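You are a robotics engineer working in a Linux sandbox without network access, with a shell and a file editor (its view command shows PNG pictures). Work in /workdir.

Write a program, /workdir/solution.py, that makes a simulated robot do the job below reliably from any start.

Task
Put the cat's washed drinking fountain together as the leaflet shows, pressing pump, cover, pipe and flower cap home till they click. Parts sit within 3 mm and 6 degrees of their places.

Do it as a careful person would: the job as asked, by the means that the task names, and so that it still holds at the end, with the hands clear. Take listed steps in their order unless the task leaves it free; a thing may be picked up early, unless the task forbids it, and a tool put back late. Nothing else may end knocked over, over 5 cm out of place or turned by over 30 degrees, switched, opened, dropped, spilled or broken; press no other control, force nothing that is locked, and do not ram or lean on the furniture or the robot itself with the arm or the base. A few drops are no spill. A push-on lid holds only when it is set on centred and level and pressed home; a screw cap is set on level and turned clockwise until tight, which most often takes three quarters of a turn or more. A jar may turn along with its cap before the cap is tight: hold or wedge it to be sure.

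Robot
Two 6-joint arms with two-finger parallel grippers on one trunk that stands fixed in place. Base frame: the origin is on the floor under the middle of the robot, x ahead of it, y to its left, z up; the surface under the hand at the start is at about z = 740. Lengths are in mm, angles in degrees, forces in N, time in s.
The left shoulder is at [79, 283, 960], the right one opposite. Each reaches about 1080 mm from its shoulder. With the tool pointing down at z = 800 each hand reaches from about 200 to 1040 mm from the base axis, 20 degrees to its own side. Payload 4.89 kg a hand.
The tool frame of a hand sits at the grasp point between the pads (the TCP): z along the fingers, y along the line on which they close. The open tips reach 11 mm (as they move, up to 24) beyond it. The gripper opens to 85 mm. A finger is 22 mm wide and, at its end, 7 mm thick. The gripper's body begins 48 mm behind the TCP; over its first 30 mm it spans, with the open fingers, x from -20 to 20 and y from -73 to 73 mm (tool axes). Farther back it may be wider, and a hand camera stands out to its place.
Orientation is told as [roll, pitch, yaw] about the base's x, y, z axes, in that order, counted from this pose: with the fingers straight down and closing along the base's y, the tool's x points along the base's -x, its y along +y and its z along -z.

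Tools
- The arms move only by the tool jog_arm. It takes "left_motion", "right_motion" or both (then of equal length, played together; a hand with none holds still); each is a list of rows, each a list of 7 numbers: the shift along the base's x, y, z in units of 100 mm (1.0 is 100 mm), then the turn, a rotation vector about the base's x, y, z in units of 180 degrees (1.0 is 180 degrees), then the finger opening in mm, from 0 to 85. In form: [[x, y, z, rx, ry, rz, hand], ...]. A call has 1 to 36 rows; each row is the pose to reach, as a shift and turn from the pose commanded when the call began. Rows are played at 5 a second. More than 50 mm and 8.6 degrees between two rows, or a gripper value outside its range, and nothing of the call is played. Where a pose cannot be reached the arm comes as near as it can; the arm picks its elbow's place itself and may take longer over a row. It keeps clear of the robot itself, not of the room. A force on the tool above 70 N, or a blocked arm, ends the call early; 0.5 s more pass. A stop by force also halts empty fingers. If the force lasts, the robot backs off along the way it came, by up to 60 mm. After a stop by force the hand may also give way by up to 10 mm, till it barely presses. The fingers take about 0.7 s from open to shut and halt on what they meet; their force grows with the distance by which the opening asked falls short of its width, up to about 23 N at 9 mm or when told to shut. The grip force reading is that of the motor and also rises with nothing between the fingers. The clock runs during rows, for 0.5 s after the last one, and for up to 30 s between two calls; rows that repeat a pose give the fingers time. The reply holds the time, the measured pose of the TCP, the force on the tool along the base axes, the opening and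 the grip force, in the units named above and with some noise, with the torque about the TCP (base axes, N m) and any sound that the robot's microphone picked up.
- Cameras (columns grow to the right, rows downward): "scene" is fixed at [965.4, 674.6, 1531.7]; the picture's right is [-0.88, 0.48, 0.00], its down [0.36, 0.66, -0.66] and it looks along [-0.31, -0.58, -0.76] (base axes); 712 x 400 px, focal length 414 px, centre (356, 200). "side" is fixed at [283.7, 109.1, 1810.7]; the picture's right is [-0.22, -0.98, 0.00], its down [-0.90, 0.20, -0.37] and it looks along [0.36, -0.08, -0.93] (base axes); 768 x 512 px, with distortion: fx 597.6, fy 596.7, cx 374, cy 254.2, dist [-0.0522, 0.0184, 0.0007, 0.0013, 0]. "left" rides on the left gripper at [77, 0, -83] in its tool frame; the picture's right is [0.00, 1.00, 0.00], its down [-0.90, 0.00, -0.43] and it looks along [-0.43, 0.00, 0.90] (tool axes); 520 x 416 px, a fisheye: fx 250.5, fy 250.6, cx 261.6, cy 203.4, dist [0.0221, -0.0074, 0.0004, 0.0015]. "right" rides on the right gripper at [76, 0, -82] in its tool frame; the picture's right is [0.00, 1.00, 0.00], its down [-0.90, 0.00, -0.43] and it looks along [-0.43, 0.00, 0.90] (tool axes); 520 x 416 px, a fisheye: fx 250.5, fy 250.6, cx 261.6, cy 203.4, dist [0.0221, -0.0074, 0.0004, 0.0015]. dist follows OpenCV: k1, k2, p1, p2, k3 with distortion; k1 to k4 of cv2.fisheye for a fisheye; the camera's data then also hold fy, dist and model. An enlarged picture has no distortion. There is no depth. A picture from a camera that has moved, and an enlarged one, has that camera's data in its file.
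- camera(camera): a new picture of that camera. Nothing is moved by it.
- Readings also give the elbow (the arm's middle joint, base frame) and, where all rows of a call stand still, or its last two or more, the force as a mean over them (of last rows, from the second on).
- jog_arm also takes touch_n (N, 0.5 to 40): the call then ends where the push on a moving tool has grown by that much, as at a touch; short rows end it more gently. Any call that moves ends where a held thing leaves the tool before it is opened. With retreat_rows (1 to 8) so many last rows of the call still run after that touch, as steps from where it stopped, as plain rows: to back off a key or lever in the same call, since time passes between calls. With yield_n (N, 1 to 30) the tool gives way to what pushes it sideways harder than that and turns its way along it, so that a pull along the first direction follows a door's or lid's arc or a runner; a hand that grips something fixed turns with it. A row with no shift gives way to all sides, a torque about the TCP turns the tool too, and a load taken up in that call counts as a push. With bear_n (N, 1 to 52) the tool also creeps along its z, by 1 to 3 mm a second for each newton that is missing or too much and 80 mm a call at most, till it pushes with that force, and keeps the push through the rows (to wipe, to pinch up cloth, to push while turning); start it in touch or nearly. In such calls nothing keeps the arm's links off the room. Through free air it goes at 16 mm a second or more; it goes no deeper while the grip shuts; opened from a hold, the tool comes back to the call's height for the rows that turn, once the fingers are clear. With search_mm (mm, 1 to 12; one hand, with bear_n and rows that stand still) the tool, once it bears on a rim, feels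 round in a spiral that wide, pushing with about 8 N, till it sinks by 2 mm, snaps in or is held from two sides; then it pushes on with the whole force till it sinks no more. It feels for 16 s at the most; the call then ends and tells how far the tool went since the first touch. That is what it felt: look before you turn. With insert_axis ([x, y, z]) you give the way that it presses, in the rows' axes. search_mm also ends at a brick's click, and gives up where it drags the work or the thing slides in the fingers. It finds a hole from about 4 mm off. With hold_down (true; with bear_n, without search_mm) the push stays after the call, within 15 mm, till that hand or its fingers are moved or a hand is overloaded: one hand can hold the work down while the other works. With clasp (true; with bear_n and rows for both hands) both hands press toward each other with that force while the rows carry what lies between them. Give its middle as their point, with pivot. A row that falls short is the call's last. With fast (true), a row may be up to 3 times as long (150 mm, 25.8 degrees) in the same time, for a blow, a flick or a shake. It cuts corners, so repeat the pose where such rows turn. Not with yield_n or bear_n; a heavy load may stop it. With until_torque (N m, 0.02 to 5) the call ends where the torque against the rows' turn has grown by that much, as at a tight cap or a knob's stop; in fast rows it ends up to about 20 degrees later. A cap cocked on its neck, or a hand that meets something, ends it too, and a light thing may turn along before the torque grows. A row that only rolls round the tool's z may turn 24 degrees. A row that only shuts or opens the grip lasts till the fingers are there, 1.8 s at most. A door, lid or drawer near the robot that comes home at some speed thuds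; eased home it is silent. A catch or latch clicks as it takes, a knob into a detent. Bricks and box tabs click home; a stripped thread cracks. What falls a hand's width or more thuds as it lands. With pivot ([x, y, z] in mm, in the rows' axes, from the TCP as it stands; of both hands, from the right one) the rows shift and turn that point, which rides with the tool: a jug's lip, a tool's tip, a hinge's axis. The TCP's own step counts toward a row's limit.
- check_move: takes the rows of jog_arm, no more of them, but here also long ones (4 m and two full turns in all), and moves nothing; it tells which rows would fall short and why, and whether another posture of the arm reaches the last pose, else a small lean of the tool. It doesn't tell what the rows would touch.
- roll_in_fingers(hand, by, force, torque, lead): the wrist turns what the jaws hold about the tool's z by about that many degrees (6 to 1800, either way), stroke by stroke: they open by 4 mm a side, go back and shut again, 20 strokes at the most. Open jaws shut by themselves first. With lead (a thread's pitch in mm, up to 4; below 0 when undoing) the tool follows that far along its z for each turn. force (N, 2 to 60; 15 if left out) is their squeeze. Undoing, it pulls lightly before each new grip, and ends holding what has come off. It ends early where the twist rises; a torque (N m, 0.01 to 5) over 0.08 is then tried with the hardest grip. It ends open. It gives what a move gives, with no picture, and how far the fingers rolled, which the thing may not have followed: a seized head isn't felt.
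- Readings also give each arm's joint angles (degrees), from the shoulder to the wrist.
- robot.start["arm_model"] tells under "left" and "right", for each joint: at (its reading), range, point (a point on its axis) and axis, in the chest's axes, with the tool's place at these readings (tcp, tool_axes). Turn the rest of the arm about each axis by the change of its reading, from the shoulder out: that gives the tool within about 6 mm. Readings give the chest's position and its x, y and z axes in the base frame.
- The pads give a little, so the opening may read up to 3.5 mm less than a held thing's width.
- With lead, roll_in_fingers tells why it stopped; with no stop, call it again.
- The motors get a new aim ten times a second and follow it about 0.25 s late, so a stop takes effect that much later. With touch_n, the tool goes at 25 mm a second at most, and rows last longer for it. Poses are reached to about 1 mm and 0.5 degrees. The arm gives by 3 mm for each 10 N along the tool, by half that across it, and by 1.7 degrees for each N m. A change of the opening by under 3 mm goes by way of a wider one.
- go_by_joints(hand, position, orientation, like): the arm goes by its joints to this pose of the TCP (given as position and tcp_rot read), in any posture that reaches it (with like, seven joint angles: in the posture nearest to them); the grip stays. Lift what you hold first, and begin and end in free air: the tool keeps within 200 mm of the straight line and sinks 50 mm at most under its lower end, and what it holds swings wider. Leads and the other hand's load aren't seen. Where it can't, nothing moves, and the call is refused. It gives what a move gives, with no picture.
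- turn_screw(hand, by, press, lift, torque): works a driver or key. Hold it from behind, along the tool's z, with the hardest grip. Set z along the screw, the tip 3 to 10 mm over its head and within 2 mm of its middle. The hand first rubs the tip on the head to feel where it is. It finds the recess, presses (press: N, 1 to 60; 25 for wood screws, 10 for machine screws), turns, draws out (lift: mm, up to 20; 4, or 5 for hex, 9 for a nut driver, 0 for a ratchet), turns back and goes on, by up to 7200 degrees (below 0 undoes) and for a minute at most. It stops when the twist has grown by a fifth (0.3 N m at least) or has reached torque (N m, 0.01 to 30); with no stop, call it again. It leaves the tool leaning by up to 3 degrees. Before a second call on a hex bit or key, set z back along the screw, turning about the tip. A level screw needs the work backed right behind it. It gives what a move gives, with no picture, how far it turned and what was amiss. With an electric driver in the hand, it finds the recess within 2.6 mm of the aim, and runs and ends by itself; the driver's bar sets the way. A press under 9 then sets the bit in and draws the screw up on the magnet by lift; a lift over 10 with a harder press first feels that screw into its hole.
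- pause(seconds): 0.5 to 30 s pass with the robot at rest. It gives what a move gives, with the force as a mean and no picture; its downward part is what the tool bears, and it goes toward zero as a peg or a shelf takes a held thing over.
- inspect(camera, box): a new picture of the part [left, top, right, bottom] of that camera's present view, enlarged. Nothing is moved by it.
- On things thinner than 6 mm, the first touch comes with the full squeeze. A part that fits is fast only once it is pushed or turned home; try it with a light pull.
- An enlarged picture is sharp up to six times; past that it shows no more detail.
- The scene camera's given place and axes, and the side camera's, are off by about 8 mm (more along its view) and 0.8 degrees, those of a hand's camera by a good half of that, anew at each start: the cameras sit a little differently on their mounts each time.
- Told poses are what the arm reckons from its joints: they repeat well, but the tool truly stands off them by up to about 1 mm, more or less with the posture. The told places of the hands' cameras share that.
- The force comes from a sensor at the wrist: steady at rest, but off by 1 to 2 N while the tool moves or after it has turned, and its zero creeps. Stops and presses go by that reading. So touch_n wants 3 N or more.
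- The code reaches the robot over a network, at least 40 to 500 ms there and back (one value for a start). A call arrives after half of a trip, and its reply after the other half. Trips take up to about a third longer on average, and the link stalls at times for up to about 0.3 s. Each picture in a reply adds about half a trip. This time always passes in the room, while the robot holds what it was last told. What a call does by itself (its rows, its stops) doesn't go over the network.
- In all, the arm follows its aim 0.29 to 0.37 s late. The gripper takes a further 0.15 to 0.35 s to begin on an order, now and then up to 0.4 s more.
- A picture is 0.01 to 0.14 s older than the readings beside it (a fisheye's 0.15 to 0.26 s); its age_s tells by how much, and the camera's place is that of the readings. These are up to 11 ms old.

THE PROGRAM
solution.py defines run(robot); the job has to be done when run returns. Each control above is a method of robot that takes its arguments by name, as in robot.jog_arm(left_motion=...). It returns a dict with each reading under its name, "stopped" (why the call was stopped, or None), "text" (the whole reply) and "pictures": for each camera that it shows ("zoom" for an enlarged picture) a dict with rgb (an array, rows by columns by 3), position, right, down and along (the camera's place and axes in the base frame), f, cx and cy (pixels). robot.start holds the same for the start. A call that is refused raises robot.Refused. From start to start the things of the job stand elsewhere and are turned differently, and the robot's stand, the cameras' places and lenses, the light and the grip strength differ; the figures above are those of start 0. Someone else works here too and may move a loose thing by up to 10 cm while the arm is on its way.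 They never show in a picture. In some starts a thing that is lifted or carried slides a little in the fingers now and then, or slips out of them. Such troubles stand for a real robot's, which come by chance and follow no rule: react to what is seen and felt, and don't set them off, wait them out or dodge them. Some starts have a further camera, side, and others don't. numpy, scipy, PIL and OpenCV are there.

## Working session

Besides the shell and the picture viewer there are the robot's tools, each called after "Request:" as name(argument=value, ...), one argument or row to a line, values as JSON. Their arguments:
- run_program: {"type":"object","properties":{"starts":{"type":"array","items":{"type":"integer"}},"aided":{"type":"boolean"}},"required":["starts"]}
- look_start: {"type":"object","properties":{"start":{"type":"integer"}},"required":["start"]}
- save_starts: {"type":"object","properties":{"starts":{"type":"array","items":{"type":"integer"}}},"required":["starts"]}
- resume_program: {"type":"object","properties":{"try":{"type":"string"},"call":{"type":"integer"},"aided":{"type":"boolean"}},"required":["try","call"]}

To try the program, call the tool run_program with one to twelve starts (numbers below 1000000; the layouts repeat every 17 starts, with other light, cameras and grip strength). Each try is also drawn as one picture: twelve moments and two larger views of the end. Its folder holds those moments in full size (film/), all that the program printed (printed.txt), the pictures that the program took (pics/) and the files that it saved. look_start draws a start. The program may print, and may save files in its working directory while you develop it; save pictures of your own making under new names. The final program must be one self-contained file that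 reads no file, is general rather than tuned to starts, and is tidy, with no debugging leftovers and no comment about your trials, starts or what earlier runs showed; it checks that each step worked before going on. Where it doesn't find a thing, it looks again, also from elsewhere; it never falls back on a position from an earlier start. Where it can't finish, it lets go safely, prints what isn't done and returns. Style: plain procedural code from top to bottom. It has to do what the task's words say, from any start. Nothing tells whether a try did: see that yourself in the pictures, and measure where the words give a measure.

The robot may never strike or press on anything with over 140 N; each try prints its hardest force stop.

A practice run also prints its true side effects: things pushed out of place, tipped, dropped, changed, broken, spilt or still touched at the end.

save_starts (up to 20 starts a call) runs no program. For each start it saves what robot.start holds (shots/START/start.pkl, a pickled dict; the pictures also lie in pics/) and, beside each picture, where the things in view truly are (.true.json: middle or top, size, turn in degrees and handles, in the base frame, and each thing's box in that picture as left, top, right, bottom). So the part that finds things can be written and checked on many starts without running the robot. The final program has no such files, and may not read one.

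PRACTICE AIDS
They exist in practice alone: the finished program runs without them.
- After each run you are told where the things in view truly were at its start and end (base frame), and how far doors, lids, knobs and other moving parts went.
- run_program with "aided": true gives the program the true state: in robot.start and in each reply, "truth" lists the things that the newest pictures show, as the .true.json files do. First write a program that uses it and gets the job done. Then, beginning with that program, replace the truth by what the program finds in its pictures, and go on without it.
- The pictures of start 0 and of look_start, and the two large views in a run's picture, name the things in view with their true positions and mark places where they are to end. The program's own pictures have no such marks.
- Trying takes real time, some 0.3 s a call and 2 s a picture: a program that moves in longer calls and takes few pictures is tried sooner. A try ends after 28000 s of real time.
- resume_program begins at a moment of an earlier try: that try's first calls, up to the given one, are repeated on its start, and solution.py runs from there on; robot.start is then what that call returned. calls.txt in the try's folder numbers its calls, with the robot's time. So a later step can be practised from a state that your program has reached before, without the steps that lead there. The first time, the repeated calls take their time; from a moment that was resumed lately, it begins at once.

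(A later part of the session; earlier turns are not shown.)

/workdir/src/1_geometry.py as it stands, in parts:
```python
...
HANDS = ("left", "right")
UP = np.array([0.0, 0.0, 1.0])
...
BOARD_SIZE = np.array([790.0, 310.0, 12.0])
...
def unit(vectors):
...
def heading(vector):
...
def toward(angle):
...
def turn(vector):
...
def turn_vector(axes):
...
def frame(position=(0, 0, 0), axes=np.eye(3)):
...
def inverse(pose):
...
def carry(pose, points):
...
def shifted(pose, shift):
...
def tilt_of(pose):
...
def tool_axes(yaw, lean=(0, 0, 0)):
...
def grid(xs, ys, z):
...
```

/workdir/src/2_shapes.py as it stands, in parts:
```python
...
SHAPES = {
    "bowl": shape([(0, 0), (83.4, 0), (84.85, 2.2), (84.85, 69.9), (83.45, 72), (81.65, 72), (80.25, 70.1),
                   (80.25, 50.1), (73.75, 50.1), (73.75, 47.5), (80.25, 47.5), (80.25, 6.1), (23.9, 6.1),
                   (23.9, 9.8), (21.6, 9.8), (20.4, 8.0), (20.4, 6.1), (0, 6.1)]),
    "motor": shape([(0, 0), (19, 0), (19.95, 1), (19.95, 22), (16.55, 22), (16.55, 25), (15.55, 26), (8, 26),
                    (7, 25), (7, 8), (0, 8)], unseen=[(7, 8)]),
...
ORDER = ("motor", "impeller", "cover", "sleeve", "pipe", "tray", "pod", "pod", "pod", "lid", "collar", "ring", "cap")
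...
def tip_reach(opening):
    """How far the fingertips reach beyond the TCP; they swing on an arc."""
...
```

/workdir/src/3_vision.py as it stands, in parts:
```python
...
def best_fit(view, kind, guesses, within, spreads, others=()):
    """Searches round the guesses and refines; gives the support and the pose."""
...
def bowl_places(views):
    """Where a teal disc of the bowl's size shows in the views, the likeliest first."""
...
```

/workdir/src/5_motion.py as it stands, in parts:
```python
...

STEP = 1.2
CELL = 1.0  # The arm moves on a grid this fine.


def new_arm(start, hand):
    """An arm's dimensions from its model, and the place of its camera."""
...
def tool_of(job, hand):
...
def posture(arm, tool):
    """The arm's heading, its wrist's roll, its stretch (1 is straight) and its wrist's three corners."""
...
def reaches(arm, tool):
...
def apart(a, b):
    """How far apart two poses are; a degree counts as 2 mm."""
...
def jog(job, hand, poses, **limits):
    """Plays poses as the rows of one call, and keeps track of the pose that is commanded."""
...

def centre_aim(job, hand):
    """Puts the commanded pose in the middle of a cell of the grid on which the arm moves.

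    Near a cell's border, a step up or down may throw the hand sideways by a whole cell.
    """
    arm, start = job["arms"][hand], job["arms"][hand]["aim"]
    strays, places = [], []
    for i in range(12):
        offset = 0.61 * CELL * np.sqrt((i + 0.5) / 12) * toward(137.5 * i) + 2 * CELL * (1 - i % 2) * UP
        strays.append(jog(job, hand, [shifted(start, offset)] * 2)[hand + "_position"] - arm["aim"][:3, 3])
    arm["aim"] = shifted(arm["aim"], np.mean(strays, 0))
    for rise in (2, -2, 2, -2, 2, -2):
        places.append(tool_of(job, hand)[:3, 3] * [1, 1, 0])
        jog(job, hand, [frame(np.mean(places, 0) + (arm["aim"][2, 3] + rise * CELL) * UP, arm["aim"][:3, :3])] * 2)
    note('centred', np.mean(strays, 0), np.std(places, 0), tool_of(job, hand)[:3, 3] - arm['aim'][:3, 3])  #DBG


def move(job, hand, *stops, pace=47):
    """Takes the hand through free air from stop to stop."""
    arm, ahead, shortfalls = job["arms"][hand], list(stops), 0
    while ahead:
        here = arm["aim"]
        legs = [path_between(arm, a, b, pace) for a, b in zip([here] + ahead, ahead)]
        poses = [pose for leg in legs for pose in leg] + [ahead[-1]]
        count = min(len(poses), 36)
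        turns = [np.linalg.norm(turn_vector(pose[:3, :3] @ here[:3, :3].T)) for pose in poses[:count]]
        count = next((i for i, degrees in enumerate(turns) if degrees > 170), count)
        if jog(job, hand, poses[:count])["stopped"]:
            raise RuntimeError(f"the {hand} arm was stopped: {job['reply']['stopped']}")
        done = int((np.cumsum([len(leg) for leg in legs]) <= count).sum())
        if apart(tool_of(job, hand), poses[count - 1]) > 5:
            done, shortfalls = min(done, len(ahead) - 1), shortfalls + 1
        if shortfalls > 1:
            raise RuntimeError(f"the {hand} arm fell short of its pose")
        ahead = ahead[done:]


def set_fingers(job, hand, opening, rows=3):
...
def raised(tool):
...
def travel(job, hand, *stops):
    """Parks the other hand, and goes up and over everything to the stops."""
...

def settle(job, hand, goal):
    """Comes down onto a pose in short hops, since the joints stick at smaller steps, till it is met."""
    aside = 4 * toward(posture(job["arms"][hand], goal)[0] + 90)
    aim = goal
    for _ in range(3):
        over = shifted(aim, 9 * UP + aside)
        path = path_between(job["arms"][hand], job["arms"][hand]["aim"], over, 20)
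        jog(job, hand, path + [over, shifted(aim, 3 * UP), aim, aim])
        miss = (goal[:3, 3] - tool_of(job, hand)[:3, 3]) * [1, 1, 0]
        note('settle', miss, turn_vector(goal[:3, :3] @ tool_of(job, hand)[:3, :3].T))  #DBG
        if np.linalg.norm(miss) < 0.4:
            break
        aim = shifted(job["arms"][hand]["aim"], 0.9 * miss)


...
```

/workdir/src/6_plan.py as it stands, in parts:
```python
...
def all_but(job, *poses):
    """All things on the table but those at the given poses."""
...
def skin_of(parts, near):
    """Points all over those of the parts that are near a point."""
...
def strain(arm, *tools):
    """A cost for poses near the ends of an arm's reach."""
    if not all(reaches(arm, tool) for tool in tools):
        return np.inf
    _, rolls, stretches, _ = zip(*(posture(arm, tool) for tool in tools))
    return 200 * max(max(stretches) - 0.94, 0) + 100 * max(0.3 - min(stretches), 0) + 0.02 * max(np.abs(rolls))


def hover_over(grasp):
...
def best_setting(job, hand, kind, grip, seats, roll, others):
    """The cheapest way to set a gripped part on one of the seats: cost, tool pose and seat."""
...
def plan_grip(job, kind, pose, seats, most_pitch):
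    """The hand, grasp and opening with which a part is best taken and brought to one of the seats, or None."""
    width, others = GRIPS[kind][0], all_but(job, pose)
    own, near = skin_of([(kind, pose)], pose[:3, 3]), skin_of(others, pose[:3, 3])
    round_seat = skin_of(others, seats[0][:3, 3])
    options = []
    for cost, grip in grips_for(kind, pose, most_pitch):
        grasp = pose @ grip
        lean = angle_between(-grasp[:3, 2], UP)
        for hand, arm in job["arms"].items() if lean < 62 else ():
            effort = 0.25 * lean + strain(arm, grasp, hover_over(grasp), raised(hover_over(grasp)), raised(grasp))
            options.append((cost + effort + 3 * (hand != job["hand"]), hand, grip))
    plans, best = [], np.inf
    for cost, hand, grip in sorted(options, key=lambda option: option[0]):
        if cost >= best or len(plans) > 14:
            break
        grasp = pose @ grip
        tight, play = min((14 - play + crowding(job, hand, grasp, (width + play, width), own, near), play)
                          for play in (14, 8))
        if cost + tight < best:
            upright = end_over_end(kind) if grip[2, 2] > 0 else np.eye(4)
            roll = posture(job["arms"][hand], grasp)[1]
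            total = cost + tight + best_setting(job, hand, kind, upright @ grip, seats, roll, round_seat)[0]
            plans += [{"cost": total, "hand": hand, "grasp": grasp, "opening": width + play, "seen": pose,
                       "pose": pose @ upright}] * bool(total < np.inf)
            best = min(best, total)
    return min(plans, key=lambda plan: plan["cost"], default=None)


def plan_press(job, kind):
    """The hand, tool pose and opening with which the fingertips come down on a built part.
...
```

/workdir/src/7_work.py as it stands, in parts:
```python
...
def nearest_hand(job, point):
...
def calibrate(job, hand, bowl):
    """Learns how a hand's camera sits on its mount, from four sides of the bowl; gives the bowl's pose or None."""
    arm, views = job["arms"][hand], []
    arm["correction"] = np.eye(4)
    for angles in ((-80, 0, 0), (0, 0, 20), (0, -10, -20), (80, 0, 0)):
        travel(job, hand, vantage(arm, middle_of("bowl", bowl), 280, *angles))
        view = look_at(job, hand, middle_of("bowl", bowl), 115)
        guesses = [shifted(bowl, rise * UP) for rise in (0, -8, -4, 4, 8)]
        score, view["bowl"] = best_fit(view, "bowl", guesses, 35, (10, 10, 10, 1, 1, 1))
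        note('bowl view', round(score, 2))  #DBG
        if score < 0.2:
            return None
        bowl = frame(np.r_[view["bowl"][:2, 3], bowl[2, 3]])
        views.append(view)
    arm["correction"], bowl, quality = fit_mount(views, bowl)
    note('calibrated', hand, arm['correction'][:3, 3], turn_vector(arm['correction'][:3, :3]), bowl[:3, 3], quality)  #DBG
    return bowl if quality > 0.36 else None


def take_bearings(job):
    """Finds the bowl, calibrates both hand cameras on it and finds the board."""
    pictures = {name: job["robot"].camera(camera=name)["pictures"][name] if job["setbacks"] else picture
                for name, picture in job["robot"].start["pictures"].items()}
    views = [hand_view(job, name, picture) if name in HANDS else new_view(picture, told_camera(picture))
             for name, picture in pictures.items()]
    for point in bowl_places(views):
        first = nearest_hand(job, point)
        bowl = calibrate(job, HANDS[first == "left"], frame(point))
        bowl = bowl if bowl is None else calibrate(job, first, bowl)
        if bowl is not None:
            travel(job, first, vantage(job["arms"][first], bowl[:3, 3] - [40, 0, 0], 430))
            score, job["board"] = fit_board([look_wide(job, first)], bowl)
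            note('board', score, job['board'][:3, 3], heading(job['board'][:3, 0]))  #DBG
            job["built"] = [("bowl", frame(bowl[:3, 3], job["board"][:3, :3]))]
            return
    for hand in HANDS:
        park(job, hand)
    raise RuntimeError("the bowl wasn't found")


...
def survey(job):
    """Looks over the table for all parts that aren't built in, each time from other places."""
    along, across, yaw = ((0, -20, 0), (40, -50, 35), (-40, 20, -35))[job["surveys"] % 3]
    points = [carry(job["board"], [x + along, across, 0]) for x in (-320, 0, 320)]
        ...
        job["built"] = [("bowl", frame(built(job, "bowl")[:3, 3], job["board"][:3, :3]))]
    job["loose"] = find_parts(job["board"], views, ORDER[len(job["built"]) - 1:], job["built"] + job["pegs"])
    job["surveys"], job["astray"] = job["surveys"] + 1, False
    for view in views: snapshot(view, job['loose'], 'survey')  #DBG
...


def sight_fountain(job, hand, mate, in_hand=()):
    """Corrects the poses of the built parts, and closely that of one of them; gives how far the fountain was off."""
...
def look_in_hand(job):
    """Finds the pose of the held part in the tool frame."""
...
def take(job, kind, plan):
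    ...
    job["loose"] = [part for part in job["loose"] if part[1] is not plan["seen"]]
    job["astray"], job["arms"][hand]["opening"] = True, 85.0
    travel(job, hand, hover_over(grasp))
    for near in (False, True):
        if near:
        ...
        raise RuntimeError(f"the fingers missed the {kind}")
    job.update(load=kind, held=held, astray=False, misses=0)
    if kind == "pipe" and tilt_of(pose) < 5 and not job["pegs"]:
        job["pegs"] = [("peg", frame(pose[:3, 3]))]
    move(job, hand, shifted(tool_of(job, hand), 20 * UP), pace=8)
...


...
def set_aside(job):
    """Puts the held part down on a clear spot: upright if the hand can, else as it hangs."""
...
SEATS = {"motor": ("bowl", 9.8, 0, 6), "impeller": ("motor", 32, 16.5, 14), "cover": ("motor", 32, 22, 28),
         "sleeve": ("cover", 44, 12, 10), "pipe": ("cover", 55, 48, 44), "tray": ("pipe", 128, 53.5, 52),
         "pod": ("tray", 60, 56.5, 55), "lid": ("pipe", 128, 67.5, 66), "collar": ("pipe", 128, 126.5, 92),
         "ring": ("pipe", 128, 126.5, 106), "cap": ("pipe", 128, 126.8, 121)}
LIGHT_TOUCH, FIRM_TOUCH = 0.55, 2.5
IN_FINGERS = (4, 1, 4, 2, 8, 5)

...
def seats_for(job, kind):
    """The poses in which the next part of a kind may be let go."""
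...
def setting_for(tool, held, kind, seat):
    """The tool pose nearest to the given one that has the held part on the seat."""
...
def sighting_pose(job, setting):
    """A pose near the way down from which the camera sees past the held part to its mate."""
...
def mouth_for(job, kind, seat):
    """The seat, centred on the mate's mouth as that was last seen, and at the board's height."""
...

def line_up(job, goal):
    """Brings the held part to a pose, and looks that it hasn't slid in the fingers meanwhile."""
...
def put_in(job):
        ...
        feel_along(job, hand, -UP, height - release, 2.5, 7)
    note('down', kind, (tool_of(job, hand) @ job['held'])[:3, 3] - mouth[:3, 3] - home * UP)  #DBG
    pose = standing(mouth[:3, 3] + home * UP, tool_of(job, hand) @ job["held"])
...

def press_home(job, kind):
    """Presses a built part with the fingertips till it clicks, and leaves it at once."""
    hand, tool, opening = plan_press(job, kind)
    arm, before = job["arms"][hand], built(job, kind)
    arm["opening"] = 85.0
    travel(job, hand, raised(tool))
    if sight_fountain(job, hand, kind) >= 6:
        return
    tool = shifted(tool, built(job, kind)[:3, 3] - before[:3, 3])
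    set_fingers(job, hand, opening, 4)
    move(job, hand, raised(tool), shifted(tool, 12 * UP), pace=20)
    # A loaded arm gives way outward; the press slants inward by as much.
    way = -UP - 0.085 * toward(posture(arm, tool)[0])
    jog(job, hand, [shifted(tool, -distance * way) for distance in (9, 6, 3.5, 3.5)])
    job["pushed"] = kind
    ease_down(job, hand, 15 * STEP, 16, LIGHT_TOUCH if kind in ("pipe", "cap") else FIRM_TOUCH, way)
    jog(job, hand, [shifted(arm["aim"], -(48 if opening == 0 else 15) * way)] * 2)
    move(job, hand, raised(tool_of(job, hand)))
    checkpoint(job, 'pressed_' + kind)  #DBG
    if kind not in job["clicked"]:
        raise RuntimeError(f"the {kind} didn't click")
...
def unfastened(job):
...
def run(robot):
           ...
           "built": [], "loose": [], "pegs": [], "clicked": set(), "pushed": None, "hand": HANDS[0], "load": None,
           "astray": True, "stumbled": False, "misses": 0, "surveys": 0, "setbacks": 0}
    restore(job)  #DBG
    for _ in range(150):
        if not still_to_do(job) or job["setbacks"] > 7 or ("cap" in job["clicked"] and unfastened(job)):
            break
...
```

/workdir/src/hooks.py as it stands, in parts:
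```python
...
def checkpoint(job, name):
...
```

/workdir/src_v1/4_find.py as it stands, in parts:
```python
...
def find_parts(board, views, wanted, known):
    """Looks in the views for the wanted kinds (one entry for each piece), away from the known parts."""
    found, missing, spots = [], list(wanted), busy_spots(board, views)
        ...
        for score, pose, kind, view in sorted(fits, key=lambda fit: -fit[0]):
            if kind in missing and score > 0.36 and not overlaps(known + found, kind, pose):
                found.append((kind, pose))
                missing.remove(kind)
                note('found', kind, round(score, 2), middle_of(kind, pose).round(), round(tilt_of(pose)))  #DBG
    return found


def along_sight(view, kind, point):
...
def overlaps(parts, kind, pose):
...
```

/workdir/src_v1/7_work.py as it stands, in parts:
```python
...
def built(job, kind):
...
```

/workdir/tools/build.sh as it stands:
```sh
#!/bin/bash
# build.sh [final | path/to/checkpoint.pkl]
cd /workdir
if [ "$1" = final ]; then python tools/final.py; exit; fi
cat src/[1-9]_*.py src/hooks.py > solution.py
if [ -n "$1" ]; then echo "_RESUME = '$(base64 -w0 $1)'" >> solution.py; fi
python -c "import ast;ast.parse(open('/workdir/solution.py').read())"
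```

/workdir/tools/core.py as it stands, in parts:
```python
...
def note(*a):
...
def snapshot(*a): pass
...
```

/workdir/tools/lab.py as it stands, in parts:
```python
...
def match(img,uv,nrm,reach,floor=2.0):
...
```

```bash
cd /workdir; cp -r src src_v2; python - <<'EOF'
import re
s=open('src/5_motion.py').read()
s=s.replace("STEP = 1.2\nCELL = 1.0  # The arm moves on a grid this fine.\n","CELL = 1.0  # The arm moves on a grid this fine.\nRUN_UP = 5\n")
a=s.index("def centre_aim"); b=s.index("def move(job")
s=s[:a]+s[b:]
a=s.index("def settle(job")
s=s[:a]+'''def settle(job, hand, goal, point):
    """Brings a point of the tool frame closely over its goal. Only a long hop shifts the arm's grid."""
    arm, aim = job["arms"][hand], goal
    move(job, hand, goal)
    for hop in range(6):
        miss = (carry(goal, point) - carry(tool_of(job, hand), point)) * [1, 1, 0]
        note('settle', miss, arm['aim'][:2, 3] - tool_of(job, hand)[:2, 3], turn_vector(goal[:3, :3] @ tool_of(job, hand)[:3, :3].T))  #DBG
        if np.linalg.norm(miss) < 0.25 + 0.07 * hop:
            break
        aim = frame(np.r_[(tool_of(job, hand)[:3, 3] + miss)[:2], goal[2, 3]], goal[:3, :3])
        aside = shifted(aim, 16 * toward(posture(arm, goal)[0] + 110 + 50 * hop))
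        jog(job, hand, [aside, aside, aim, aim, aim])


def slide(job, hand, rise, pace=4.0):
    """Goes straight up or down, slowly enough to stay in one column of the arm's grid."""
    arm = job["arms"][hand]
    rows = int(min(abs(rise) / pace + 1, 34))
    start = frame(np.r_[tool_of(job, hand)[:2, 3], arm["aim"][2, 3]], arm["aim"][:3, :3])
    if jog(job, hand, [shifted(start, rise * min(row / rows, 1) * UP) for row in range(1, rows + 2)])["stopped"]:
        raise RuntimeError(f"the {hand} arm was stopped: {job['reply']['stopped']}")


def feel_along(job, hand, way, distance, pace, force):
    """Goes that far along a way at a steady pace (mm a row); tells whether it met something."""
    start, rows = job["arms"][hand]["aim"], int(np.clip(distance / pace + 1, 1, 34))
    shares = np.r_[np.arange(rows) + 0.5, rows, rows] / rows
    return bool(jog(job, hand, [shifted(start, way * distance * s) for s in shares], touch_n=force)["stopped"])


def ease_down(job, hand, steps, force, side_force):
    """Goes down cell by cell, feeling at rest, till a sound or too much force; gives the steps and the push.

    The first three steps go through free air. They give the force's zero, and bring the commanded pose to
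    the middle of its cell: near a border, a step down may throw the hand sideways by a whole cell.
    """
    arm, places, zeros = job["arms"][hand], [], []
    trace_ = []  #DBG
    for done in range(1, steps + 1):
        if done <= 3:
            places.append(tool_of(job, hand)[:2, 3])
        aim = frame(np.r_[np.mean(places, 0), arm["aim"][2, 3] - CELL], arm["aim"][:3, :3])
        reply = jog(job, hand, [aim] * 3)
        felt = np.array(reply.get(hand + "_mean force", reply[hand + "_force"]))
        zeros += [felt] * (done <= 2)
        push = felt - np.mean(zeros, 0)
        trace_.append('%d:%.1f/%.1f/%.1f@%.1f,%.1f,%.1f' % (done, *push @ turn([0, 0, posture(arm, aim)[0]]), *(reply[hand + '_position'] - aim[:3, 3]) @ turn([0, 0, posture(arm, aim)[0]])))  #DBG
        if reply.get("heard") or reply["stopped"] or push[2] > force or np.linalg.norm(push[:2]) > side_force:
            break
    note('ease', job['pushed'], *trace_, job['reply'].get('heard') or '')  #DBG
    return done, push


def ease_up(job, hand, steps):
    for _ in range(steps):
        jog(job, hand, [shifted(job["arms"][hand]["aim"], CELL * UP)])
'''
open('src/5_motion.py','w').write(s)

s=open('src/7_work.py').read()
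s=s.replace('''        guesses = [shifted(bowl, rise * UP) for rise in (0, -8, -4, 4, 8)]
        score, view["bowl"] = best_fit(view, "bowl", guesses, 35, (10, 10, 10, 1, 1, 1))
        note('bowl view', round(score, 2))  #DBG
        if score < 0.2:
            return None
        bowl = frame(np.r_[view["bowl"][:2, 3], bowl[2, 3]])
        views.append(view)
''','''        sight = unit(view["aim"] - view["camera"][:3, 3])
        guesses = [shifted(bowl, depth * sight) for depth in range(-27, 28, 3)]
        view["support"], view["bowl"] = best_fit(view, "bowl", guesses, 35, (10, 10, 10, 1, 1, 1))
        note('bowl view', round(view['support'], 2))  #DBG
        snapshot(view, [('bowl', view['bowl'])], f"bowl {view['support']:.2f}")  #DBG
        if view["support"] < 0.25:
            return None
        bowl = frame(view["bowl"][:3, 3] + (bowl - view["bowl"])[2, 3] / sight[2] * sight)
        views.append(view)
''')
s=s.replace("return bowl if quality > 0.36 else None","return bowl if quality > max(0.36, 0.7 * max(view[\"support\"] for view in views)) else None")
s=s.replace('''    for point in bowl_places(views):
        first = nearest_hand(job, point)
''','''    for point in bowl_places(views):
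        if any(np.linalg.norm(point - arm["base"]) > 1080 for arm in job["arms"].values()):
            continue
        first = nearest_hand(job, point)
''')
s=s.replace('''    job["loose"] = find_parts(job["board"], views, ORDER[len(job["built"]) - 1:], job["built"] + job["pegs"])
''','''    found, missing = find_parts(job["board"], views, ORDER[len(job["built"]) - 1:], job["built"] + job["pegs"])
    job["loose"] = found + [part for part in job["loose"] if part[0] in missing and not overlaps(found, *part)]
''')
a=s.index("def line_up(job"); b=s.index("    note('down', kind")
s=s[:a]+'''def line_up(job, goal, top):
    """Brings the held part straight down from a height to a pose; looks that it hasn't slid in the fingers."""
    hand, kind = job["hand"], job["load"]
    for _ in range(5):
        slide(job, hand, max(top - (tool_of(job, hand) @ job["held"])[2, 3], 0), 10)
        setting = setting_for(tool_of(job, hand), job["held"], kind, goal)
        settle(job, hand, shifted(setting, (top - goal[2, 3]) * UP), job["held"][:3, 3])
        slide(job, hand, goal[2, 3] - (tool_of(job, hand) @ job["held"])[2, 3] + 6)
        look_in_hand(job)
        part = tool_of(job, hand) @ job["held"]
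        note('lined up', kind, part[:3, 3] - goal[:3, 3], round(tilt_of(part), 1))  #DBG
        if np.linalg.norm((part - goal)[:2, 3]) < 0.75 and tilt_of(part) < 1.5:
            return slide(job, hand, (goal - part)[2, 3])
    raise RuntimeError(f"the {kind} doesn't stay still in the fingers")


def thread_on(job, mouth):
    """Feels the held part over its mate; where it catches, it tries again a little toward the side force."""
    hand, kind = job["hand"], job["load"]
    mate, entry, release, home = SEATS[kind]
    top, start = (tool_of(job, hand) @ job["held"])[2, 3], entry + RUN_UP
    steps = round(start - (release if entry - release < 11 else entry - 4))
    force, side_force = (2.5, LIGHT_TOUCH) if mate == "pipe" else (10 if release < home else 6, FIRM_TOUCH)
    for _ in range(3):
        line_up(job, shifted(mouth, start * UP), top)
        done, push = ease_down(job, hand, steps, force, side_force)
        if kind in job["clicked"] or start - done < home + 1.5 or (done == steps and push[2] < force):
            return start - done
        ease_up(job, hand, done - 2)
        # A press makes the arm give way outward, which shows as a side force of its own.
        outward = toward(posture(job["arms"][hand], tool_of(job, hand))[0])
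        aside = push * [1, 1, 0] + (0.08 if mate == "pipe" else 0.28) * push[2] * outward
        foot = (tool_of(job, hand) @ job["held"])[:3, 3]
        mouth = frame(np.r_[foot[:2], mouth[2, 3]] + 0.8 * unit(aside), mouth[:3, :3])
        note('nudge', aside)  #DBG
    raise RuntimeError(f"the {kind} doesn't go in")


def put_in(job):
    """Sets the held part in its place."""
    hand, kind = job["hand"], job["load"]
    mate, _, release, home = SEATS[kind]
    seats, roll = seats_for(job, kind), posture(job["arms"][hand], tool_of(job, hand))[1]
    _, setting, seat = best_setting(job, hand, kind, inverse(job["held"]), seats, roll,
                                    skin_of(all_but(job), seats[0][:3, 3]))
    if setting is None:
        return set_aside(job)
    travel(job, hand, sighting_pose(job, setting))
    if sight_fountain(job, hand, mate, [(kind, tool_of(job, hand) @ job["held"])]) >= 6:
        return None
    mouth, job["pushed"] = mouth_for(job, kind, seat), kind
    height = thread_on(job, mouth)
    if height > max(release, home) + 2:
        feel_along(job, hand, -UP, height - release, 2.5, 7)
'''+s[b:]
a=s.index("def press_home(job"); b=s.index("    checkpoint(job, 'pressed_'")
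s=s[:a]+'''def press_home(job, kind):
    """Presses a built part with the fingertips and lets it go, each time a little harder, till it clicks."""
    hand, tool, opening = plan_press(job, kind)
    before, slack = built(job, kind), unfastened(job)
    job["arms"][hand]["opening"] = 85.0
    travel(job, hand, raised(tool))
    if sight_fountain(job, hand, kind) >= 6:
        return
    tool = shifted(tool, built(job, kind)[:3, 3] - before[:3, 3])
    set_fingers(job, hand, opening, 4)
    settle(job, hand, raised(tool), [0, 0, tip_reach(opening)])
    slide(job, hand, (tool - tool_of(job, hand))[2, 3] + RUN_UP)
    job["pushed"] = kind
    for force in PRESSES:
        done, _ = ease_down(job, hand, RUN_UP + 12, force, LIGHT_TOUCH if kind in ("pipe", "cap") else FIRM_TOUCH)
        ease_up(job, hand, done)
        if unfastened(job) != slack:
            break
    slide(job, hand, (raised(tool) - tool_of(job, hand))[2, 3], 8)
'''+s[b:]
s=s.replace("LIGHT_TOUCH, FIRM_TOUCH = 0.55, 2.5\n","LIGHT_TOUCH, FIRM_TOUCH = 0.8, 4.0\nPRESSES = (1.5, 3.5, 5.5, 7.5, 9.5, 12)\n")
s=s.replace('"collar": ("pipe", 128, 126.5, 92)','"collar": ("pipe", 128, 126, 92)').replace('"ring": ("pipe", 128, 126.5, 106), "cap": ("pipe", 128, 126.8, 121)','"ring": ("pipe", 128, 126, 106), "cap": ("pipe", 128, 126, 121)')
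s=s.replace('job["setbacks"] > 7','job["setbacks"] > 11')
open('src/7_work.py','w').write(s)

s=open('src/4_find.py').read()
s=s.replace('''            if kind in missing and score > 0.36 and not overlaps(known + found, kind, pose):
                found.append((kind, pose))''','''            if kind in missing and score > 0.4 and not overlaps(known + found, kind, pose):
                found.append((kind, grounded(board, view, kind, pose)))''')
s=s.replace('''    return found

''','''    return found, missing


def grounded(board, view, kind, pose):
    """A pose moved along the line of sight till the part rests on the board or the table."""
    lowest, sight = carry(pose, SHAPES[kind]["skin"])[:, 2].min(), pose[:3, 3] - view["camera"][:3, 3]
    level = min(board[2, 3], board[2, 3] - BOARD_SIZE[2], key=lambda z: abs(z - lowest))
    return shifted(pose, (level - lowest) / sight[2] * sight)

''')
s=s.replace('"""Looks in the views for the wanted kinds (one entry for each piece), away from the known parts."""','"""Looks for the wanted kinds (one entry a piece), away from the known parts; gives the found and the missing."""')
open('src/4_find.py','w').write(s)
EOF
cat tools/t14.py; cat tools/exp.sh; grep -h "^sim" runs/029*/printed.txt
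```

```text
from core import *
# offline planner test on all layouts, from the truth
def truth_job(s):
    st=pickle.load(open(f'/workdir/shots/{s}/start.pkl','rb')); T=truth_of(s)
    b=[t for t in T if t['kind']=='board'][0]; board=frame(np.r_[b['centre'][:2],752],turn([0,0,b['yaw']]))
    job={'arms':{h:new_arm(st,h) for h in HANDS},'board':board,'hand':'right','pegs':[],'misses':0}
    x,y,_=BOARD_SIZE/2
    job['rim']=carry(board, trace([(x, y, 0), (-x, y, 0), (-x, -y, 0), (x, -y, 0), (x, y, 0)], 4.0)[:, :3])
    bowl=[t for t in T if t['kind']=='bowl'][0]; job['built']=[('bowl',frame(np.r_[bowl['centre'][:2],752],board[:3,:3]))]
    job['loose']=[]
    for t in T:
        k=t['kind']
        if k in('board','bowl','leaflet'): continue
        c=np.array(t['centre']); bb=beyond_board(board,c); ax=int(bb.argmax()); out=board[:3,ax]*np.sign(carry(inverse(board),c)[ax])
        R=turn(t['tilt']*np.cross(UP,out))@turn([0,0,t['yaw']])
        p=c-R[:,2]*SHAPES[k]['height']/2
        if t['tilt']: p[2]=740-(SHAPES[k]['edges'][:,:3]@R[2]).min()+(0 if k!='collar' else 0)
        else: p[2]=t['foot_top_z'][0]
        if k=='collar' and t['tilt']: p[2]=c[2]-6
        job['loose'].append((k,frame(p,R)))
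    return job
def simulate(job,out):
    for kind in ORDER[len(job['built'])-1:]:
      for rep in range(3):
        poses=[p for n,p in job['loose'] if n==kind]; seats=seats_for(job,kind)
        try: plan=choose_grip(job,kind,poses,seats)
        except RuntimeError: out.append(f'{kind}:NONE'); job['loose']=[q for q in job['loose'] if q[1] is not poses[0]]; job['built'].append((kind,seats[0])); break
        job['loose']=[q for q in job['loose'] if q[1] is not plan['seen']]
        h=job['hand']=plan['hand']; held=inverse(plan['grasp'])@plan['pose']; job.update(load=kind,held=held)
        if kind=='pipe': job['pegs']=[('peg',plan['pose'])]
        c,setting,seat=best_setting(job,h,kind,inverse(held),seats,0,skin_of(all_but(job),seats[0][:3,3]))
        txt=f"{kind}:{h[0]}{plan['cost']:.0f} l{angle_between(-plan['grasp'][:3,2],UP):.0f} p{angle_between(-held[:3,2],UP):.0f}"
        if setting is None: out.append(txt+' ASIDE'); job['loose'].append((kind,clear_spots(job,kind,all_but(job))[0])); continue
        sighting_pose(job,setting)
        if not txt.endswith('l0 p0'): out.append(txt)
        seat=seat.copy(); seat[2,3]=752+SEATS[kind][3]; job['built'].append((kind,seat))
        for k in {'motor':['motor'],'cover':['cover'],'pipe':['pipe','cover'],'cap':['cap']}.get(kind,[]):
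            try: hh,t,o=plan_press(job,k)
            except RuntimeError: out.append(f'PRESS {k} NONE')
        break
if __name__=='__main__':
  for s in map(int,sys.argv[1].split(',')):
    job=truth_job(s); t0=time.time(); out=[]; simulate(job,out)
    print(s,f'{time.time()-t0:.0f}s',' | '.join(out),flush=True)
#!/bin/bash
# exp.sh experiment.py checkpoint.pkl : library + a scratch run()
cd /workdir
cat src/[1-9]_*.py $1 src/hooks.py > solution.py
if [ -n "$2" ]; then echo "_RESUME = '$(base64 -w0 $2)'" >> solution.py; fi
python -c "import ast;ast.parse(open('/workdir/solution.py').read())"
sim 1210.7 cpu 73 calls 693
sim 396.4 cpu 26 calls 209
sim 1010.7 cpu 113 calls 612
sim 893.5 cpu 61 calls 495
sim 893.7 cpu 56 calls 574
sim 581.5 cpu 156 calls 282
```

```bash
cd /workdir; python - <<'EOF'
s=open('src/5_motion.py').read()
s=s.replace("aside = shifted(aim, 16 * toward(posture(arm, goal)[0] + 110 + 50 * hop))","aside = shifted(aim, 16 * toward(heading(job[\"board\"][:3, 0]) - 30 - 24 * hop))")
s=s.replace('''    arm, aim = job["arms"][hand], goal
    move(job, hand, goal)
''','''    move(job, hand, goal)
''').replace("note('settle', miss, arm['aim'][:2, 3]","note('settle', miss, job['arms'][hand]['aim'][:2, 3]")
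open('src/5_motion.py','w').write(s)
EOF
grep -l check_move exp/* src/* tools/* 2>/dev/null; grep -h -A3 check_move src/collect*.py exp/*.py | head -20
cat > exp/e15.py <<'EOF'

def run(robot):
    job = {"robot": robot, "reply": robot.start, "arms": {hand: new_arm(robot.start, hand) for hand in HANDS}, 'clicked': set(), 'pushed': None}
    for h in HANDS: move(job, h, job['arms'][h]['rest'])
    hand = 'left'; a = job['arms'][hand]; out = []
    def chk(*poses):
        s = a['aim']
        rows = [[*(p[:3, 3] - s[:3, 3]) / 100, *turn_vector(p[:3, :3] @ s[:3, :3].T) / 180, 85] for p in poses]
        return robot._r.check_move(left_motion=np.round(rows, 3).tolist())['text']
    for x in (200, 280, 360, 440, 520):
        for y in (-100, -200, -300, -400, -500):
            for yaw in (-60, 0, -130):
                p = frame([x, y, 765], tool_axes(yaw))
                t = chk(frame([max(x, 450), 0, 960], tool_axes(yaw / 2)), raised(p), p)
                out.append(('far', x, y, yaw, np.round(posture(a, p)[:3], 2), t))
    for x, y in ((230, 322), (306, 327), (260, 420), (200, 250)):
        d = unit([x - 60, y - 420, 0])
        for lean in (0, 12, 24, 36):
            for yaw in (0, 90):
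                p = frame([x, y, 765], tool_axes(heading(d) + yaw, lean * np.cross(UP, d)))
                t = chk(raised(hover_over(p)), hover_over(p), p)
                out.append(('near', x, y, lean, yaw, np.round([posture(a, q)[2] for q in (hover_over(p), p, raised(p))], 2), t))
    for o in out: note(*o)
EOF
tools/exp.sh exp/e15.py
```

```text
src/collect2.py
                    r=robot.check_move(right_motion=[[*map(float,(G[:3,3]-T[:3,3])/100),*map(float,turn_vector(G[:3,:3]@T[:3,:3].T)/180),50]])
                    print(goal,yaw,lean,round(posture(arm,G)[2],2),r['text'][:200],list(r))
        move(job,h,arm['rest'])
    out['bowl']=bowl; print(job['reply']['time'])
```

Request:
run_program(
  starts=[7],
  aided=true,
)

```text
start 7: the program ran to its end; ended at 22 s after 109 calls; force stops 0; side effects: none; picture: runs/040_start7/film.png
truly, at the start (base frame, mm): pump impeller middle [603.0, 36.0, 749.0], turned 65.0 degrees; foam sleeve middle [481.0, -115.0, 767.0], turned 159.0 degrees; filter tray middle [790.0, -90.0, 761.0], turned -135.0 degrees; carbon filter pod middle [689.0, -1.0, 759.0], turned -163.0 degrees; carbon filter pod middle [585.0, -76.0, 759.0], turned 152.0 degrees; carbon filter pod middle [332.0, -404.0, 759.0], turned -159.0 degrees; fountain lid middle [506.0, -378.0, 765.0], turned -135.0 degrees; leaf collar middle [912.0, 4.0, 759.0], turned -75.0 degrees; petal ring middle [404.0, -510.0, 759.0], turned 34.0 degrees; pump motor middle [841.0, 86.0, 765.0], turned -117.0 degrees; pump cover middle [231.0, -323.0, 753.0], turned -60.0 degrees; riser pipe middle [362.0, -295.0, 794.0], turned -135.0 degrees; flower cap middle [548.0, -155.0, 760.0], turned 142.0 degrees; cat fountain leaflet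 middle [817.0, -450.0, 873.0], turned -134.0 degrees; fountain bowl middle [648.0, -231.0, 788.0], turned -135.0 degrees; fountain parts board middle [612.0, -194.0, 754.0], turned -135.0 degrees
truly, at the end (base frame, mm): pump impeller middle [603.0, 36.0, 749.0], turned 65.0 degrees; foam sleeve middle [481.0, -115.0, 767.0], turned 159.0 degrees; filter tray middle [790.0, -90.0, 761.0], turned -135.0 degrees; carbon filter pod middle [689.0, -1.0, 759.0], turned -163.0 degrees; carbon filter pod middle [585.0, -76.0, 759.0], turned 152.0 degrees; carbon filter pod middle [332.0, -404.0, 759.0], turned -159.0 degrees; fountain lid middle [506.0, -378.0, 765.0], turned -135.0 degrees; leaf collar middle [912.0, 4.0, 759.0], turned -75.0 degrees; petal ring middle [404.0, -510.0, 759.0], turned 34.0 degrees; pump motor middle [841.0, 86.0, 765.0], turned -117.0 degrees; pump cover middle [231.0, -323.0, 753.0], turned -60.0 degrees; riser pipe middle [362.0, -295.0, 794.0], turned -135.0 degrees; flower cap middle [548.0, -155.0, 760.0], turned 142.0 degrees
sim 5.3 cpu 0 calls 2
```

```bash
cd /workdir; python - <<'EOF'
import re
L=open('runs/040_start7/log.txt').read().split('[2 5s] ')[1:]
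print(L[9][:900])
seen={}
for l in L:
    m=re.match(r'(.*?\]) (.*)',l,re.S); t=m.group(2).strip()
    key=re.sub(r'[-\d.]+','#',t)
    seen.setdefault(key,len(seen))
    print(m.group(1),seen[key],re.findall(r'[-\d.]+',t)[:9] if seen[key] else '')
for k,v in seen.items(): print(v,k[:420])
EOF
```

```text
far 200 -400 -60 [-71.04 -11.04   0.88] left hand would fall short: row 2, 3 (row 2: the arm would meet the other arm; short by 137.0 mm and 9.0 degrees; no clear posture reaches the last pose from here)

far 200 -100 -60 [-60.53  -0.53   0.52] 0 
far 200 -100 0 [-60.53 -60.53   0.52] 1 []
far 200 -100 -130 [-60.53  69.47   0.52] 0 
far 200 -200 -60 [-65.11  -5.11   0.64] 2 ['2', '3', '2', '36.0', '3.0']
far 200 -200 0 [-65.11 -65.11   0.64] 3 ['2', '3', '2', '17.0', '0.0']
far 200 -200 -130 [-65.11  64.89   0.64] 2 ['2', '3', '2', '14.0', '3.0']
far 200 -300 -60 [-68.47  -8.47   0.76] 2 ['2', '3', '2', '101.0', '7.0']
far 200 -300 0 [-68.47 -68.47   0.76] 2 ['2', '3', '2', '99.0', '0.0']
far 200 -300 -130 [-68.47  61.53   0.76] 2 ['2', '3', '2', '64.0', '11.0']
far 200 -400 -60 [-71.04 -11.04   0.88] 2 ['2', '3', '2', '137.0', '9.0']
far 200 -400 0 [-71.04 -71.04   0.88] 4 ['2', '3', '2', '153.0', '0.0', '0.0', '30.0', '0.0']
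far 200 -400 -130 [-71.04  58.96   0.88] 2 ['2', '3', '2', '142.0', '19.0']
far 200 -500 -60 [-73.07 -13.07   1.01] 5 ['2', '3', '2', '3', '1', '42.0', '2.0']
far 200 -500 0 [-73.07 -73.07   1.01] 5 ['2', '3', '2', '3', '1', '42.0', '0.0']
far 200 -500 -130 [-73.07  56.93   1.01] 2 ['2', '3', '2', '178.0', '20.0']
far 280 -100 -60 [-53.34   6.66   0.55] 1 []
far 280 -100 0 [-53.34 -53.34   0.55] 1 []
far 280 -100 -130 [-53.34  76.66   0.55] 1 []
far 280 -200 -60 [-58.71   1.29   0.67] 1 []
far 280 -200 0 [-58.71 -58.71   0.67] 1 []
far 280 -200 -130 [-58.71  71.29   0.67] 1 []
far 280 -300 -60 [-62.76  -2.76   0.79] 6 ['3', '3', '170.0', '0.0']
far 280 -300 0 [-62.76 -62.76   0.79] 3 ['2', '3', '2', '8.0', '0.0']
far 280 -300 -130 [-62.76  67.24   0.79] 1 []
far 280 -400 -60 [-65.9   -5.9    0.91] 7 ['3', '3', '38.0', '0.0', '-8.0', '13.0', '0.0']
far 280 -400 0 [-65.9  -65.9    0.91] 7 ['3', '3', '38.0', '0.0', '-11.0', '11.0', '0.0']
far 280 -400 -130 [-65.9   64.1    0.91] 7 ['3', '3', '38.0', '0.0', '-11.0', '10.0', '0.0']
far 280 -500 -60 [-68.41  -8.41   1.03] 8 ['2', '3', '2', '3', '1', '59.0', '4.0', '-29.0', '8.0']
far 280 -500 0 [-68.41 -68.41   1.03] 5 ['2', '3', '2', '3', '1', '59.0', '0.0']
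far 280 -500 -130 [-68.41  61.59   1.03] 5 ['2', '3', '2', '3', '1', '59.0', '7.0']
far 360 -100 -60 [-47.12  12.88   0.6 ] 1 []
far 360 -100 0 [-47.12 -47.12   0.6 ] 1 []
far 360 -100 -130 [-47.12  82.88   0.6 ] 1 []
far 360 -200 -60 [-52.96   7.04   0.71] 1 []
far 360 -200 0 [-52.96 -52.96   0.71] 1 []
far 360 -200 -130 [-52.96  77.04   0.71] 1 []
far 360 -300 -60 [-57.49   2.51   0.82] 1 []
far 360 -300 0 [-57.49 -57.49   0.82] 1 []
far 360 -300 -130 [-57.49  72.51   0.82] 1 []
far 360 -400 -60 [-61.08  -1.08   0.94] 1 []
far 360 -400 0 [-61.08 -61.08   0.94] 1 []
far 360 -400 -130 [-61.08  68.92   0.94] 1 []
far 360 -500 -60 [-63.98  -3.98   1.05] 4 ['2', '3', '2', '111.0', '6.0', '-26.0', '-15.0', '0.0']
far 360 -500 0 [-63.98 -63.98   1.05] 4 ['2', '3', '2', '113.0', '0.0', '-30.0', '0.0', '0.0']
far 360 -500 -130 [-63.98  66.02   1.05] 4 ['2', '3', '2', '111.0', '14.0', '-30.0', '-3.0', '0.0']
far 440 -100 -60 [-41.83  18.17   0.65] 1 []
far 440 -100 0 [-41.83 -41.83   0.65] 1 []
far 440 -100 -130 [-41.83  88.17   0.65] 1 []
far 440 -200 -60 [-47.88  12.12   0.75] 1 []
far 440 -200 0 [-47.88 -47.88   0.75] 1 []
far 440 -200 -130 [-47.88  82.12   0.75] 1 []
far 440 -300 -60 [-52.7    7.3    0.86] 1 []
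far 440 -300 0 [-52.7  -52.7    0.86] 1 []
far 440 -300 -130 [-52.7   77.3    0.86] 1 []
far 440 -400 -60 [-56.61   3.39   0.97] 3 ['2', '3', '2', '35.0', '3.0']
far 440 -400 0 [-56.61 -56.61   0.97] 3 ['2', '3', '2', '33.0', '0.0']
far 440 -400 -130 [-56.61  73.39   0.97] 3 ['2', '3', '2', '35.0', '6.0']
far 440 -500 -60 [-59.82   0.18   1.09] 2 ['2', '3', '2', '134.0', '8.0']
far 440 -500 0 [-59.82 -59.82   1.09] 2 ['2', '3', '2', '134.0', '0.0']
far 440 -500 -130 [-59.82  70.18   1.09] 2 ['2', '3', '2', '134.0', '18.0']
far 520 -100 -60 [-37.38  22.62   0.71] 1 []
far 520 -100 0 [-37.38 -37.38   0.71] 1 []
far 520 -100 -130 [-37.38  92.62   0.71] 1 []
far 520 -200 -60 [-43.43  16.57   0.81] 1 []
far 520 -200 0 [-43.43 -43.43   0.81] 1 []
far 520 -200 -130 [-43.43  86.57   0.81] 1 []
far 520 -300 -60 [-48.4   11.6    0.91] 1 []
far 520 -300 0 [-48.4  -48.4    0.91] 1 []
far 520 -300 -130 [-48.4   81.6    0.91] 1 []
far 520 -400 -60 [-52.52   7.48   1.02] 8 ['2', '3', '2', '3', '1', '51.0', '3.0', '-8.0', '-29.0']
far 520 -400 0 [-52.52 -52.52   1.02] 8 ['2', '3', '2', '3', '1', '51.0', '0.0', '-30.0', '0.0']
far 520 -400 -130 [-52.52  77.48   1.02] 8 ['2', '3', '2', '3', '1', '51.0', '8.0', '-19.0', '-23.0']
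far 520 -500 -60 [-55.95   4.05   1.13] 5 ['2', '3', '2', '3', '1', '152.0', '9.0']
far 520 -500 0 [-55.95 -55.95   1.13] 5 ['2', '3', '2', '3', '1', '150.0', '0.0']
far 520 -500 -130 [-55.95  74.05   1.13] 5 ['2', '3', '2', '3', '1', '152.0', '20.0']
near 230 322 0 0 [0.28 0.08 0.28] 9 ['3', '3', '104.0', '0.0']
near 230 322 0 90 [0.28 0.08 0.28] 9 ['3', '3', '104.0', '0.0']
near 230 322 12 0 [0.34 0.15 0.32] 10 ['3', '3', '39.0', '0.0', '-4.0', '14.0', '2.0']
near 230 322 12 90 [0.34 0.15 0.32] 10 ['3', '3', '39.0', '0.0', '-14.0', '-4.0', '2.0']
near 230 322 24 0 [0.43 0.22 0.36] 1 []
near 230 322 24 90 [0.43 0.22 0.36] 1 []
near 230 322 36 0 [0.5  0.29 0.4 ] 1 []
near 230 322 36 90 [0.5  0.29 0.4 ] 1 []
near 306 327 0 0 [0.31 0.16 0.31] 10 ['3', '3', '37.0', '0.0', '-6.0', '14.0', '0.0']
near 306 327 0 90 [0.31 0.16 0.31] 10 ['3', '3', '37.0', '0.0', '-5.0', '-14.0', '0.0']
near 306 327 12 0 [0.4  0.24 0.37] 1 []
near 306 327 12 90 [0.4  0.24 0.37] 1 []
near 306 327 24 0 [0.49 0.31 0.42] 1 []
near 306 327 24 90 [0.49 0.31 0.42] 1 []
near 306 327 36 0 [0.57 0.37 0.46] 1 []
near 306 327 36 90 [0.57 0.37 0.46] 1 []
near 260 420 0 0 [0.28 0.08 0.28] 9 ['3', '3', '101.0', '0.0']
near 260 420 0 90 [0.28 0.08 0.28] 9 ['3', '3', '103.0', '0.0']
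near 260 420 12 0 [0.35 0.16 0.32] 10 ['3', '3', '34.0', '0.0', '-10.0', '11.0', '2.0']
near 260 420 12 90 [0.35 0.16 0.32] 10 ['3', '3', '35.0', '0.0', '-10.0', '11.0', '2.0']
near 260 420 24 0 [0.43 0.23 0.36] 1 []
near 260 420 24 90 [0.43 0.23 0.36] 1 []
near 260 420 36 0 [0.5  0.29 0.4 ] 1 []
near 260 420 36 90 [0.5  0.29 0.4 ] 1 []
near 200 250 0 0 [0.29 0.11 0.29] 0 
near 200 250 0 90 [0.29 0.11 0.29] 0 
near 200 250 12 0 [0.36 0.18 0.33] 0 
near 200 250 12 90 [0.36 0.18 0.33] 10 ['3', '3', '32.0', '0.0', '23.0', '19.0', '0.0']
near 200 250 24 0 [0.45 0.25 0.38] 0 
near 200 250 24 90 [0.45 0.25 0.38] 10 ['3', '3', '15.0', '0.0', '4.0', '28.0', '9.0']
near 200 250 36 0 [0.52 0.32 0.42] 0 
near 200 250 36 90 [0.52 0.32 0.42] 10 ['3', '3', '5.0', '0.0', '3.0', '13.0', '6.0']
0 left hand would fall short: row # (row #: the arm would meet the robot's body; short by # mm and # degrees; no clear posture reaches the last pose from here)
1 every row is in reach
2 left hand would fall short: row #, # (row #: the arm would meet the other arm; short by # mm and # degrees; no clear posture reaches the last pose from here)
3 left hand would fall short: row #, # (row #: the arm would meet the other arm; short by # mm and # degrees; another posture of the arm reaches the last pose)
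4 left hand would fall short: row #, # (row #: the arm would meet the other arm; short by # mm and # degrees; no clear posture reaches the last pose from here; it does with the tool turned by [#, #, #] degrees about the base axes)
5 left hand would fall short: row #, # (row #: joint # at its end (# is at the shoulder); short by # mm and # degrees; no clear posture reaches the last pose from here)
6 left hand would fall short: row # (row #: the arm would meet the other arm; short by # mm and # degrees; another posture of the arm reaches the last pose)
7 left hand would fall short: row # (row #: the arm would meet the other arm; short by # mm and # degrees; no clear posture reaches the last pose from here; it does with the tool turned by [#, #, #] degrees about the base axes)
8 left hand would fall short: row #, # (row #: joint # at its end (# is at the shoulder); short by # mm and # degrees; no clear posture reaches the last pose from here; it does with the tool turned by [#, #, #] degrees about the base axes)
9 left hand would fall short: row # (row #: the arm would meet the robot's body; short by # mm and # degrees; another posture of the arm reaches the last pose)
10 left hand would fall short: row # (row #: the arm would meet the robot's body; short by # mm and # degrees; no clear posture reaches the last pose from here; it does with the tool turned by [#, #, #] degrees about the base axes)
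```

```bash
cd /workdir; python - <<'EOF'
s=open('src/6_plan.py').read()
s=s.replace('''    """A cost for poses near the ends of an arm's reach."""
    if not all(reaches(arm, tool) for tool in tools):
        return np.inf
    _, rolls, stretches, _ = zip(*(posture(arm, tool) for tool in tools))
''','''    """A cost for poses near the ends of an arm's reach; it keeps off the trunk and the other arm."""
    if not all(reaches(arm, tool) for tool in tools):
        return np.inf
    _, rolls, stretches, wrists = zip(*(posture(arm, tool) for tool in tools))
    x, y, _ = np.array([wrist[0] for wrist in wrists]).T
    across = -np.sign(arm["base"][1]) * y
    if np.any((across > 345) | ((x < 260) & (across > -320))
              | (np.hypot(x - arm["base"][0], y + arm["base"][1]) < 340)):
        return np.inf
''')
s=s.replace('''            options.append((cost + effort + 3 * (hand != job["hand"]), hand, grip))
''','''            failures = sum(hand == other and apart(grasp, tried) < 50 for other, tried in job["failed grasps"])
            options.append((cost + effort + 3 * (hand != job["hand"]) + 15 * failures, hand, grip))
''')
open('src/6_plan.py','w').write(s)
s=open('src/7_work.py').read()
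s=s.replace('''    job["astray"], job["arms"][hand]["opening"] = True, 85.0
''','''    job["astray"], job["arms"][hand]["opening"] = True, 85.0
    job["failed grasps"].append((hand, grasp))
''')
s=s.replace('''    job.update(load=kind, held=held, astray=False, misses=0)
''','''    job.update(load=kind, held=held, astray=False, misses=0)
    job["failed grasps"].pop()
''')
s=s.replace('''"astray": True, "stumbled": False,''','''"failed grasps": [], "astray": True, "stumbled": False,''')
open('src/7_work.py','w').write(s)
s=open('tools/t14.py').read()
s=s.replace("'misses':0}","'misses':0,'failed grasps':[]}")
open('tools/t14.py','w').write(s)
EOF
cd tools; (python t14.py 0,1,2,3,4,5,6,7,8 > /tmp/a.txt &  python t14.py 9,10,11,12,13,14,15,16 > /tmp/b.txt; wait); cat /tmp/a.txt /tmp/b.txt
```

```text
0 8s cover:l22 l28 p8 | pod:l20 l20 p0 | collar:l17 l9 p16
1 10s motor:l22 l17 p8 | cover:r25 l28 p0 | tray:r15 l8 p8 | pod:l34 l21 p24 | pod:l25 l32 p32 ASIDE | cap:l27 l33 p8
2 9s pod:l19 l8 p8 | pod:l31 l24 p24
3 7s pod:l29 l16 p40 | collar:l10 l14 p0
4 8s cover:l25 l17 p8 | tray:r15 l8 p8 | pod:r24 l8 p8 | pod:l39 l24 p24 | collar:l20 l13 p16
5 9s tray:r15 l8 p8 | pod:r22 l8 p8 | pod:l33 l15 p24 | pod:l22 l24 p24 ASIDE | collar:l34 l24 p24
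6 9s sleeve:r6 l23 p0 | tray:r12 l8 p8 | pod:r18 l22 p0 | pod:r25 l8 p8 | pod:l33 l16 p16
7 10s impeller:l30 l44 p32 ASIDE | cover:r53 l32 p32 | pod:r26 l16 p16 | collar:r25 l24 p24
8 8s tray:l27 l16 p16 | pod:l19 l8 p8 | collar:l22 l18 p24
9 9s impeller:l28 l8 p8 | pod:l24 l9 p16 | pod:l33 l32 p32 ASIDE
10 9s pod:l20 l8 p8 | collar:l26 l22 p24
11 9s motor:l21 l32 p0 | tray:l20 l16 p16 | pod:l20 l21 p0 | collar:l28 l24 p24
12 8s pod:r22 l31 p0 | pod:r24 l8 p8 | pod:l33 l24 p24 | collar:l22 l16 p16
13 8s motor:l22 l8 p8 | cover:l24 l14 p8 | tray:r17 l8 p8 | pod:l45 l32 p32 | collar:l19 l6 p16 | cap:r23 l35 p8
14 9s motor:l24 l19 p0 | cover:l25 l18 p8 | pod:l24 l8 p8 | pod:r37 l24 p24 | collar:l27 l24 p24 | ring:r14 l8 p8
15 9s pod:l18 l18 p0 | pod:r29 l16 p16 | ring:l11 l8 p8
16 7s motor:l26 l26 p0 | tray:r30 l24 p24 | pod:r19 l8 p8 | pod:l35 l34 p40 | collar:l26 l17 p24
```

```bash
cd /workdir
tools/build.sh; python -m pyflakes solution.py 2>/dev/null | head
```

```text
(no output)
```

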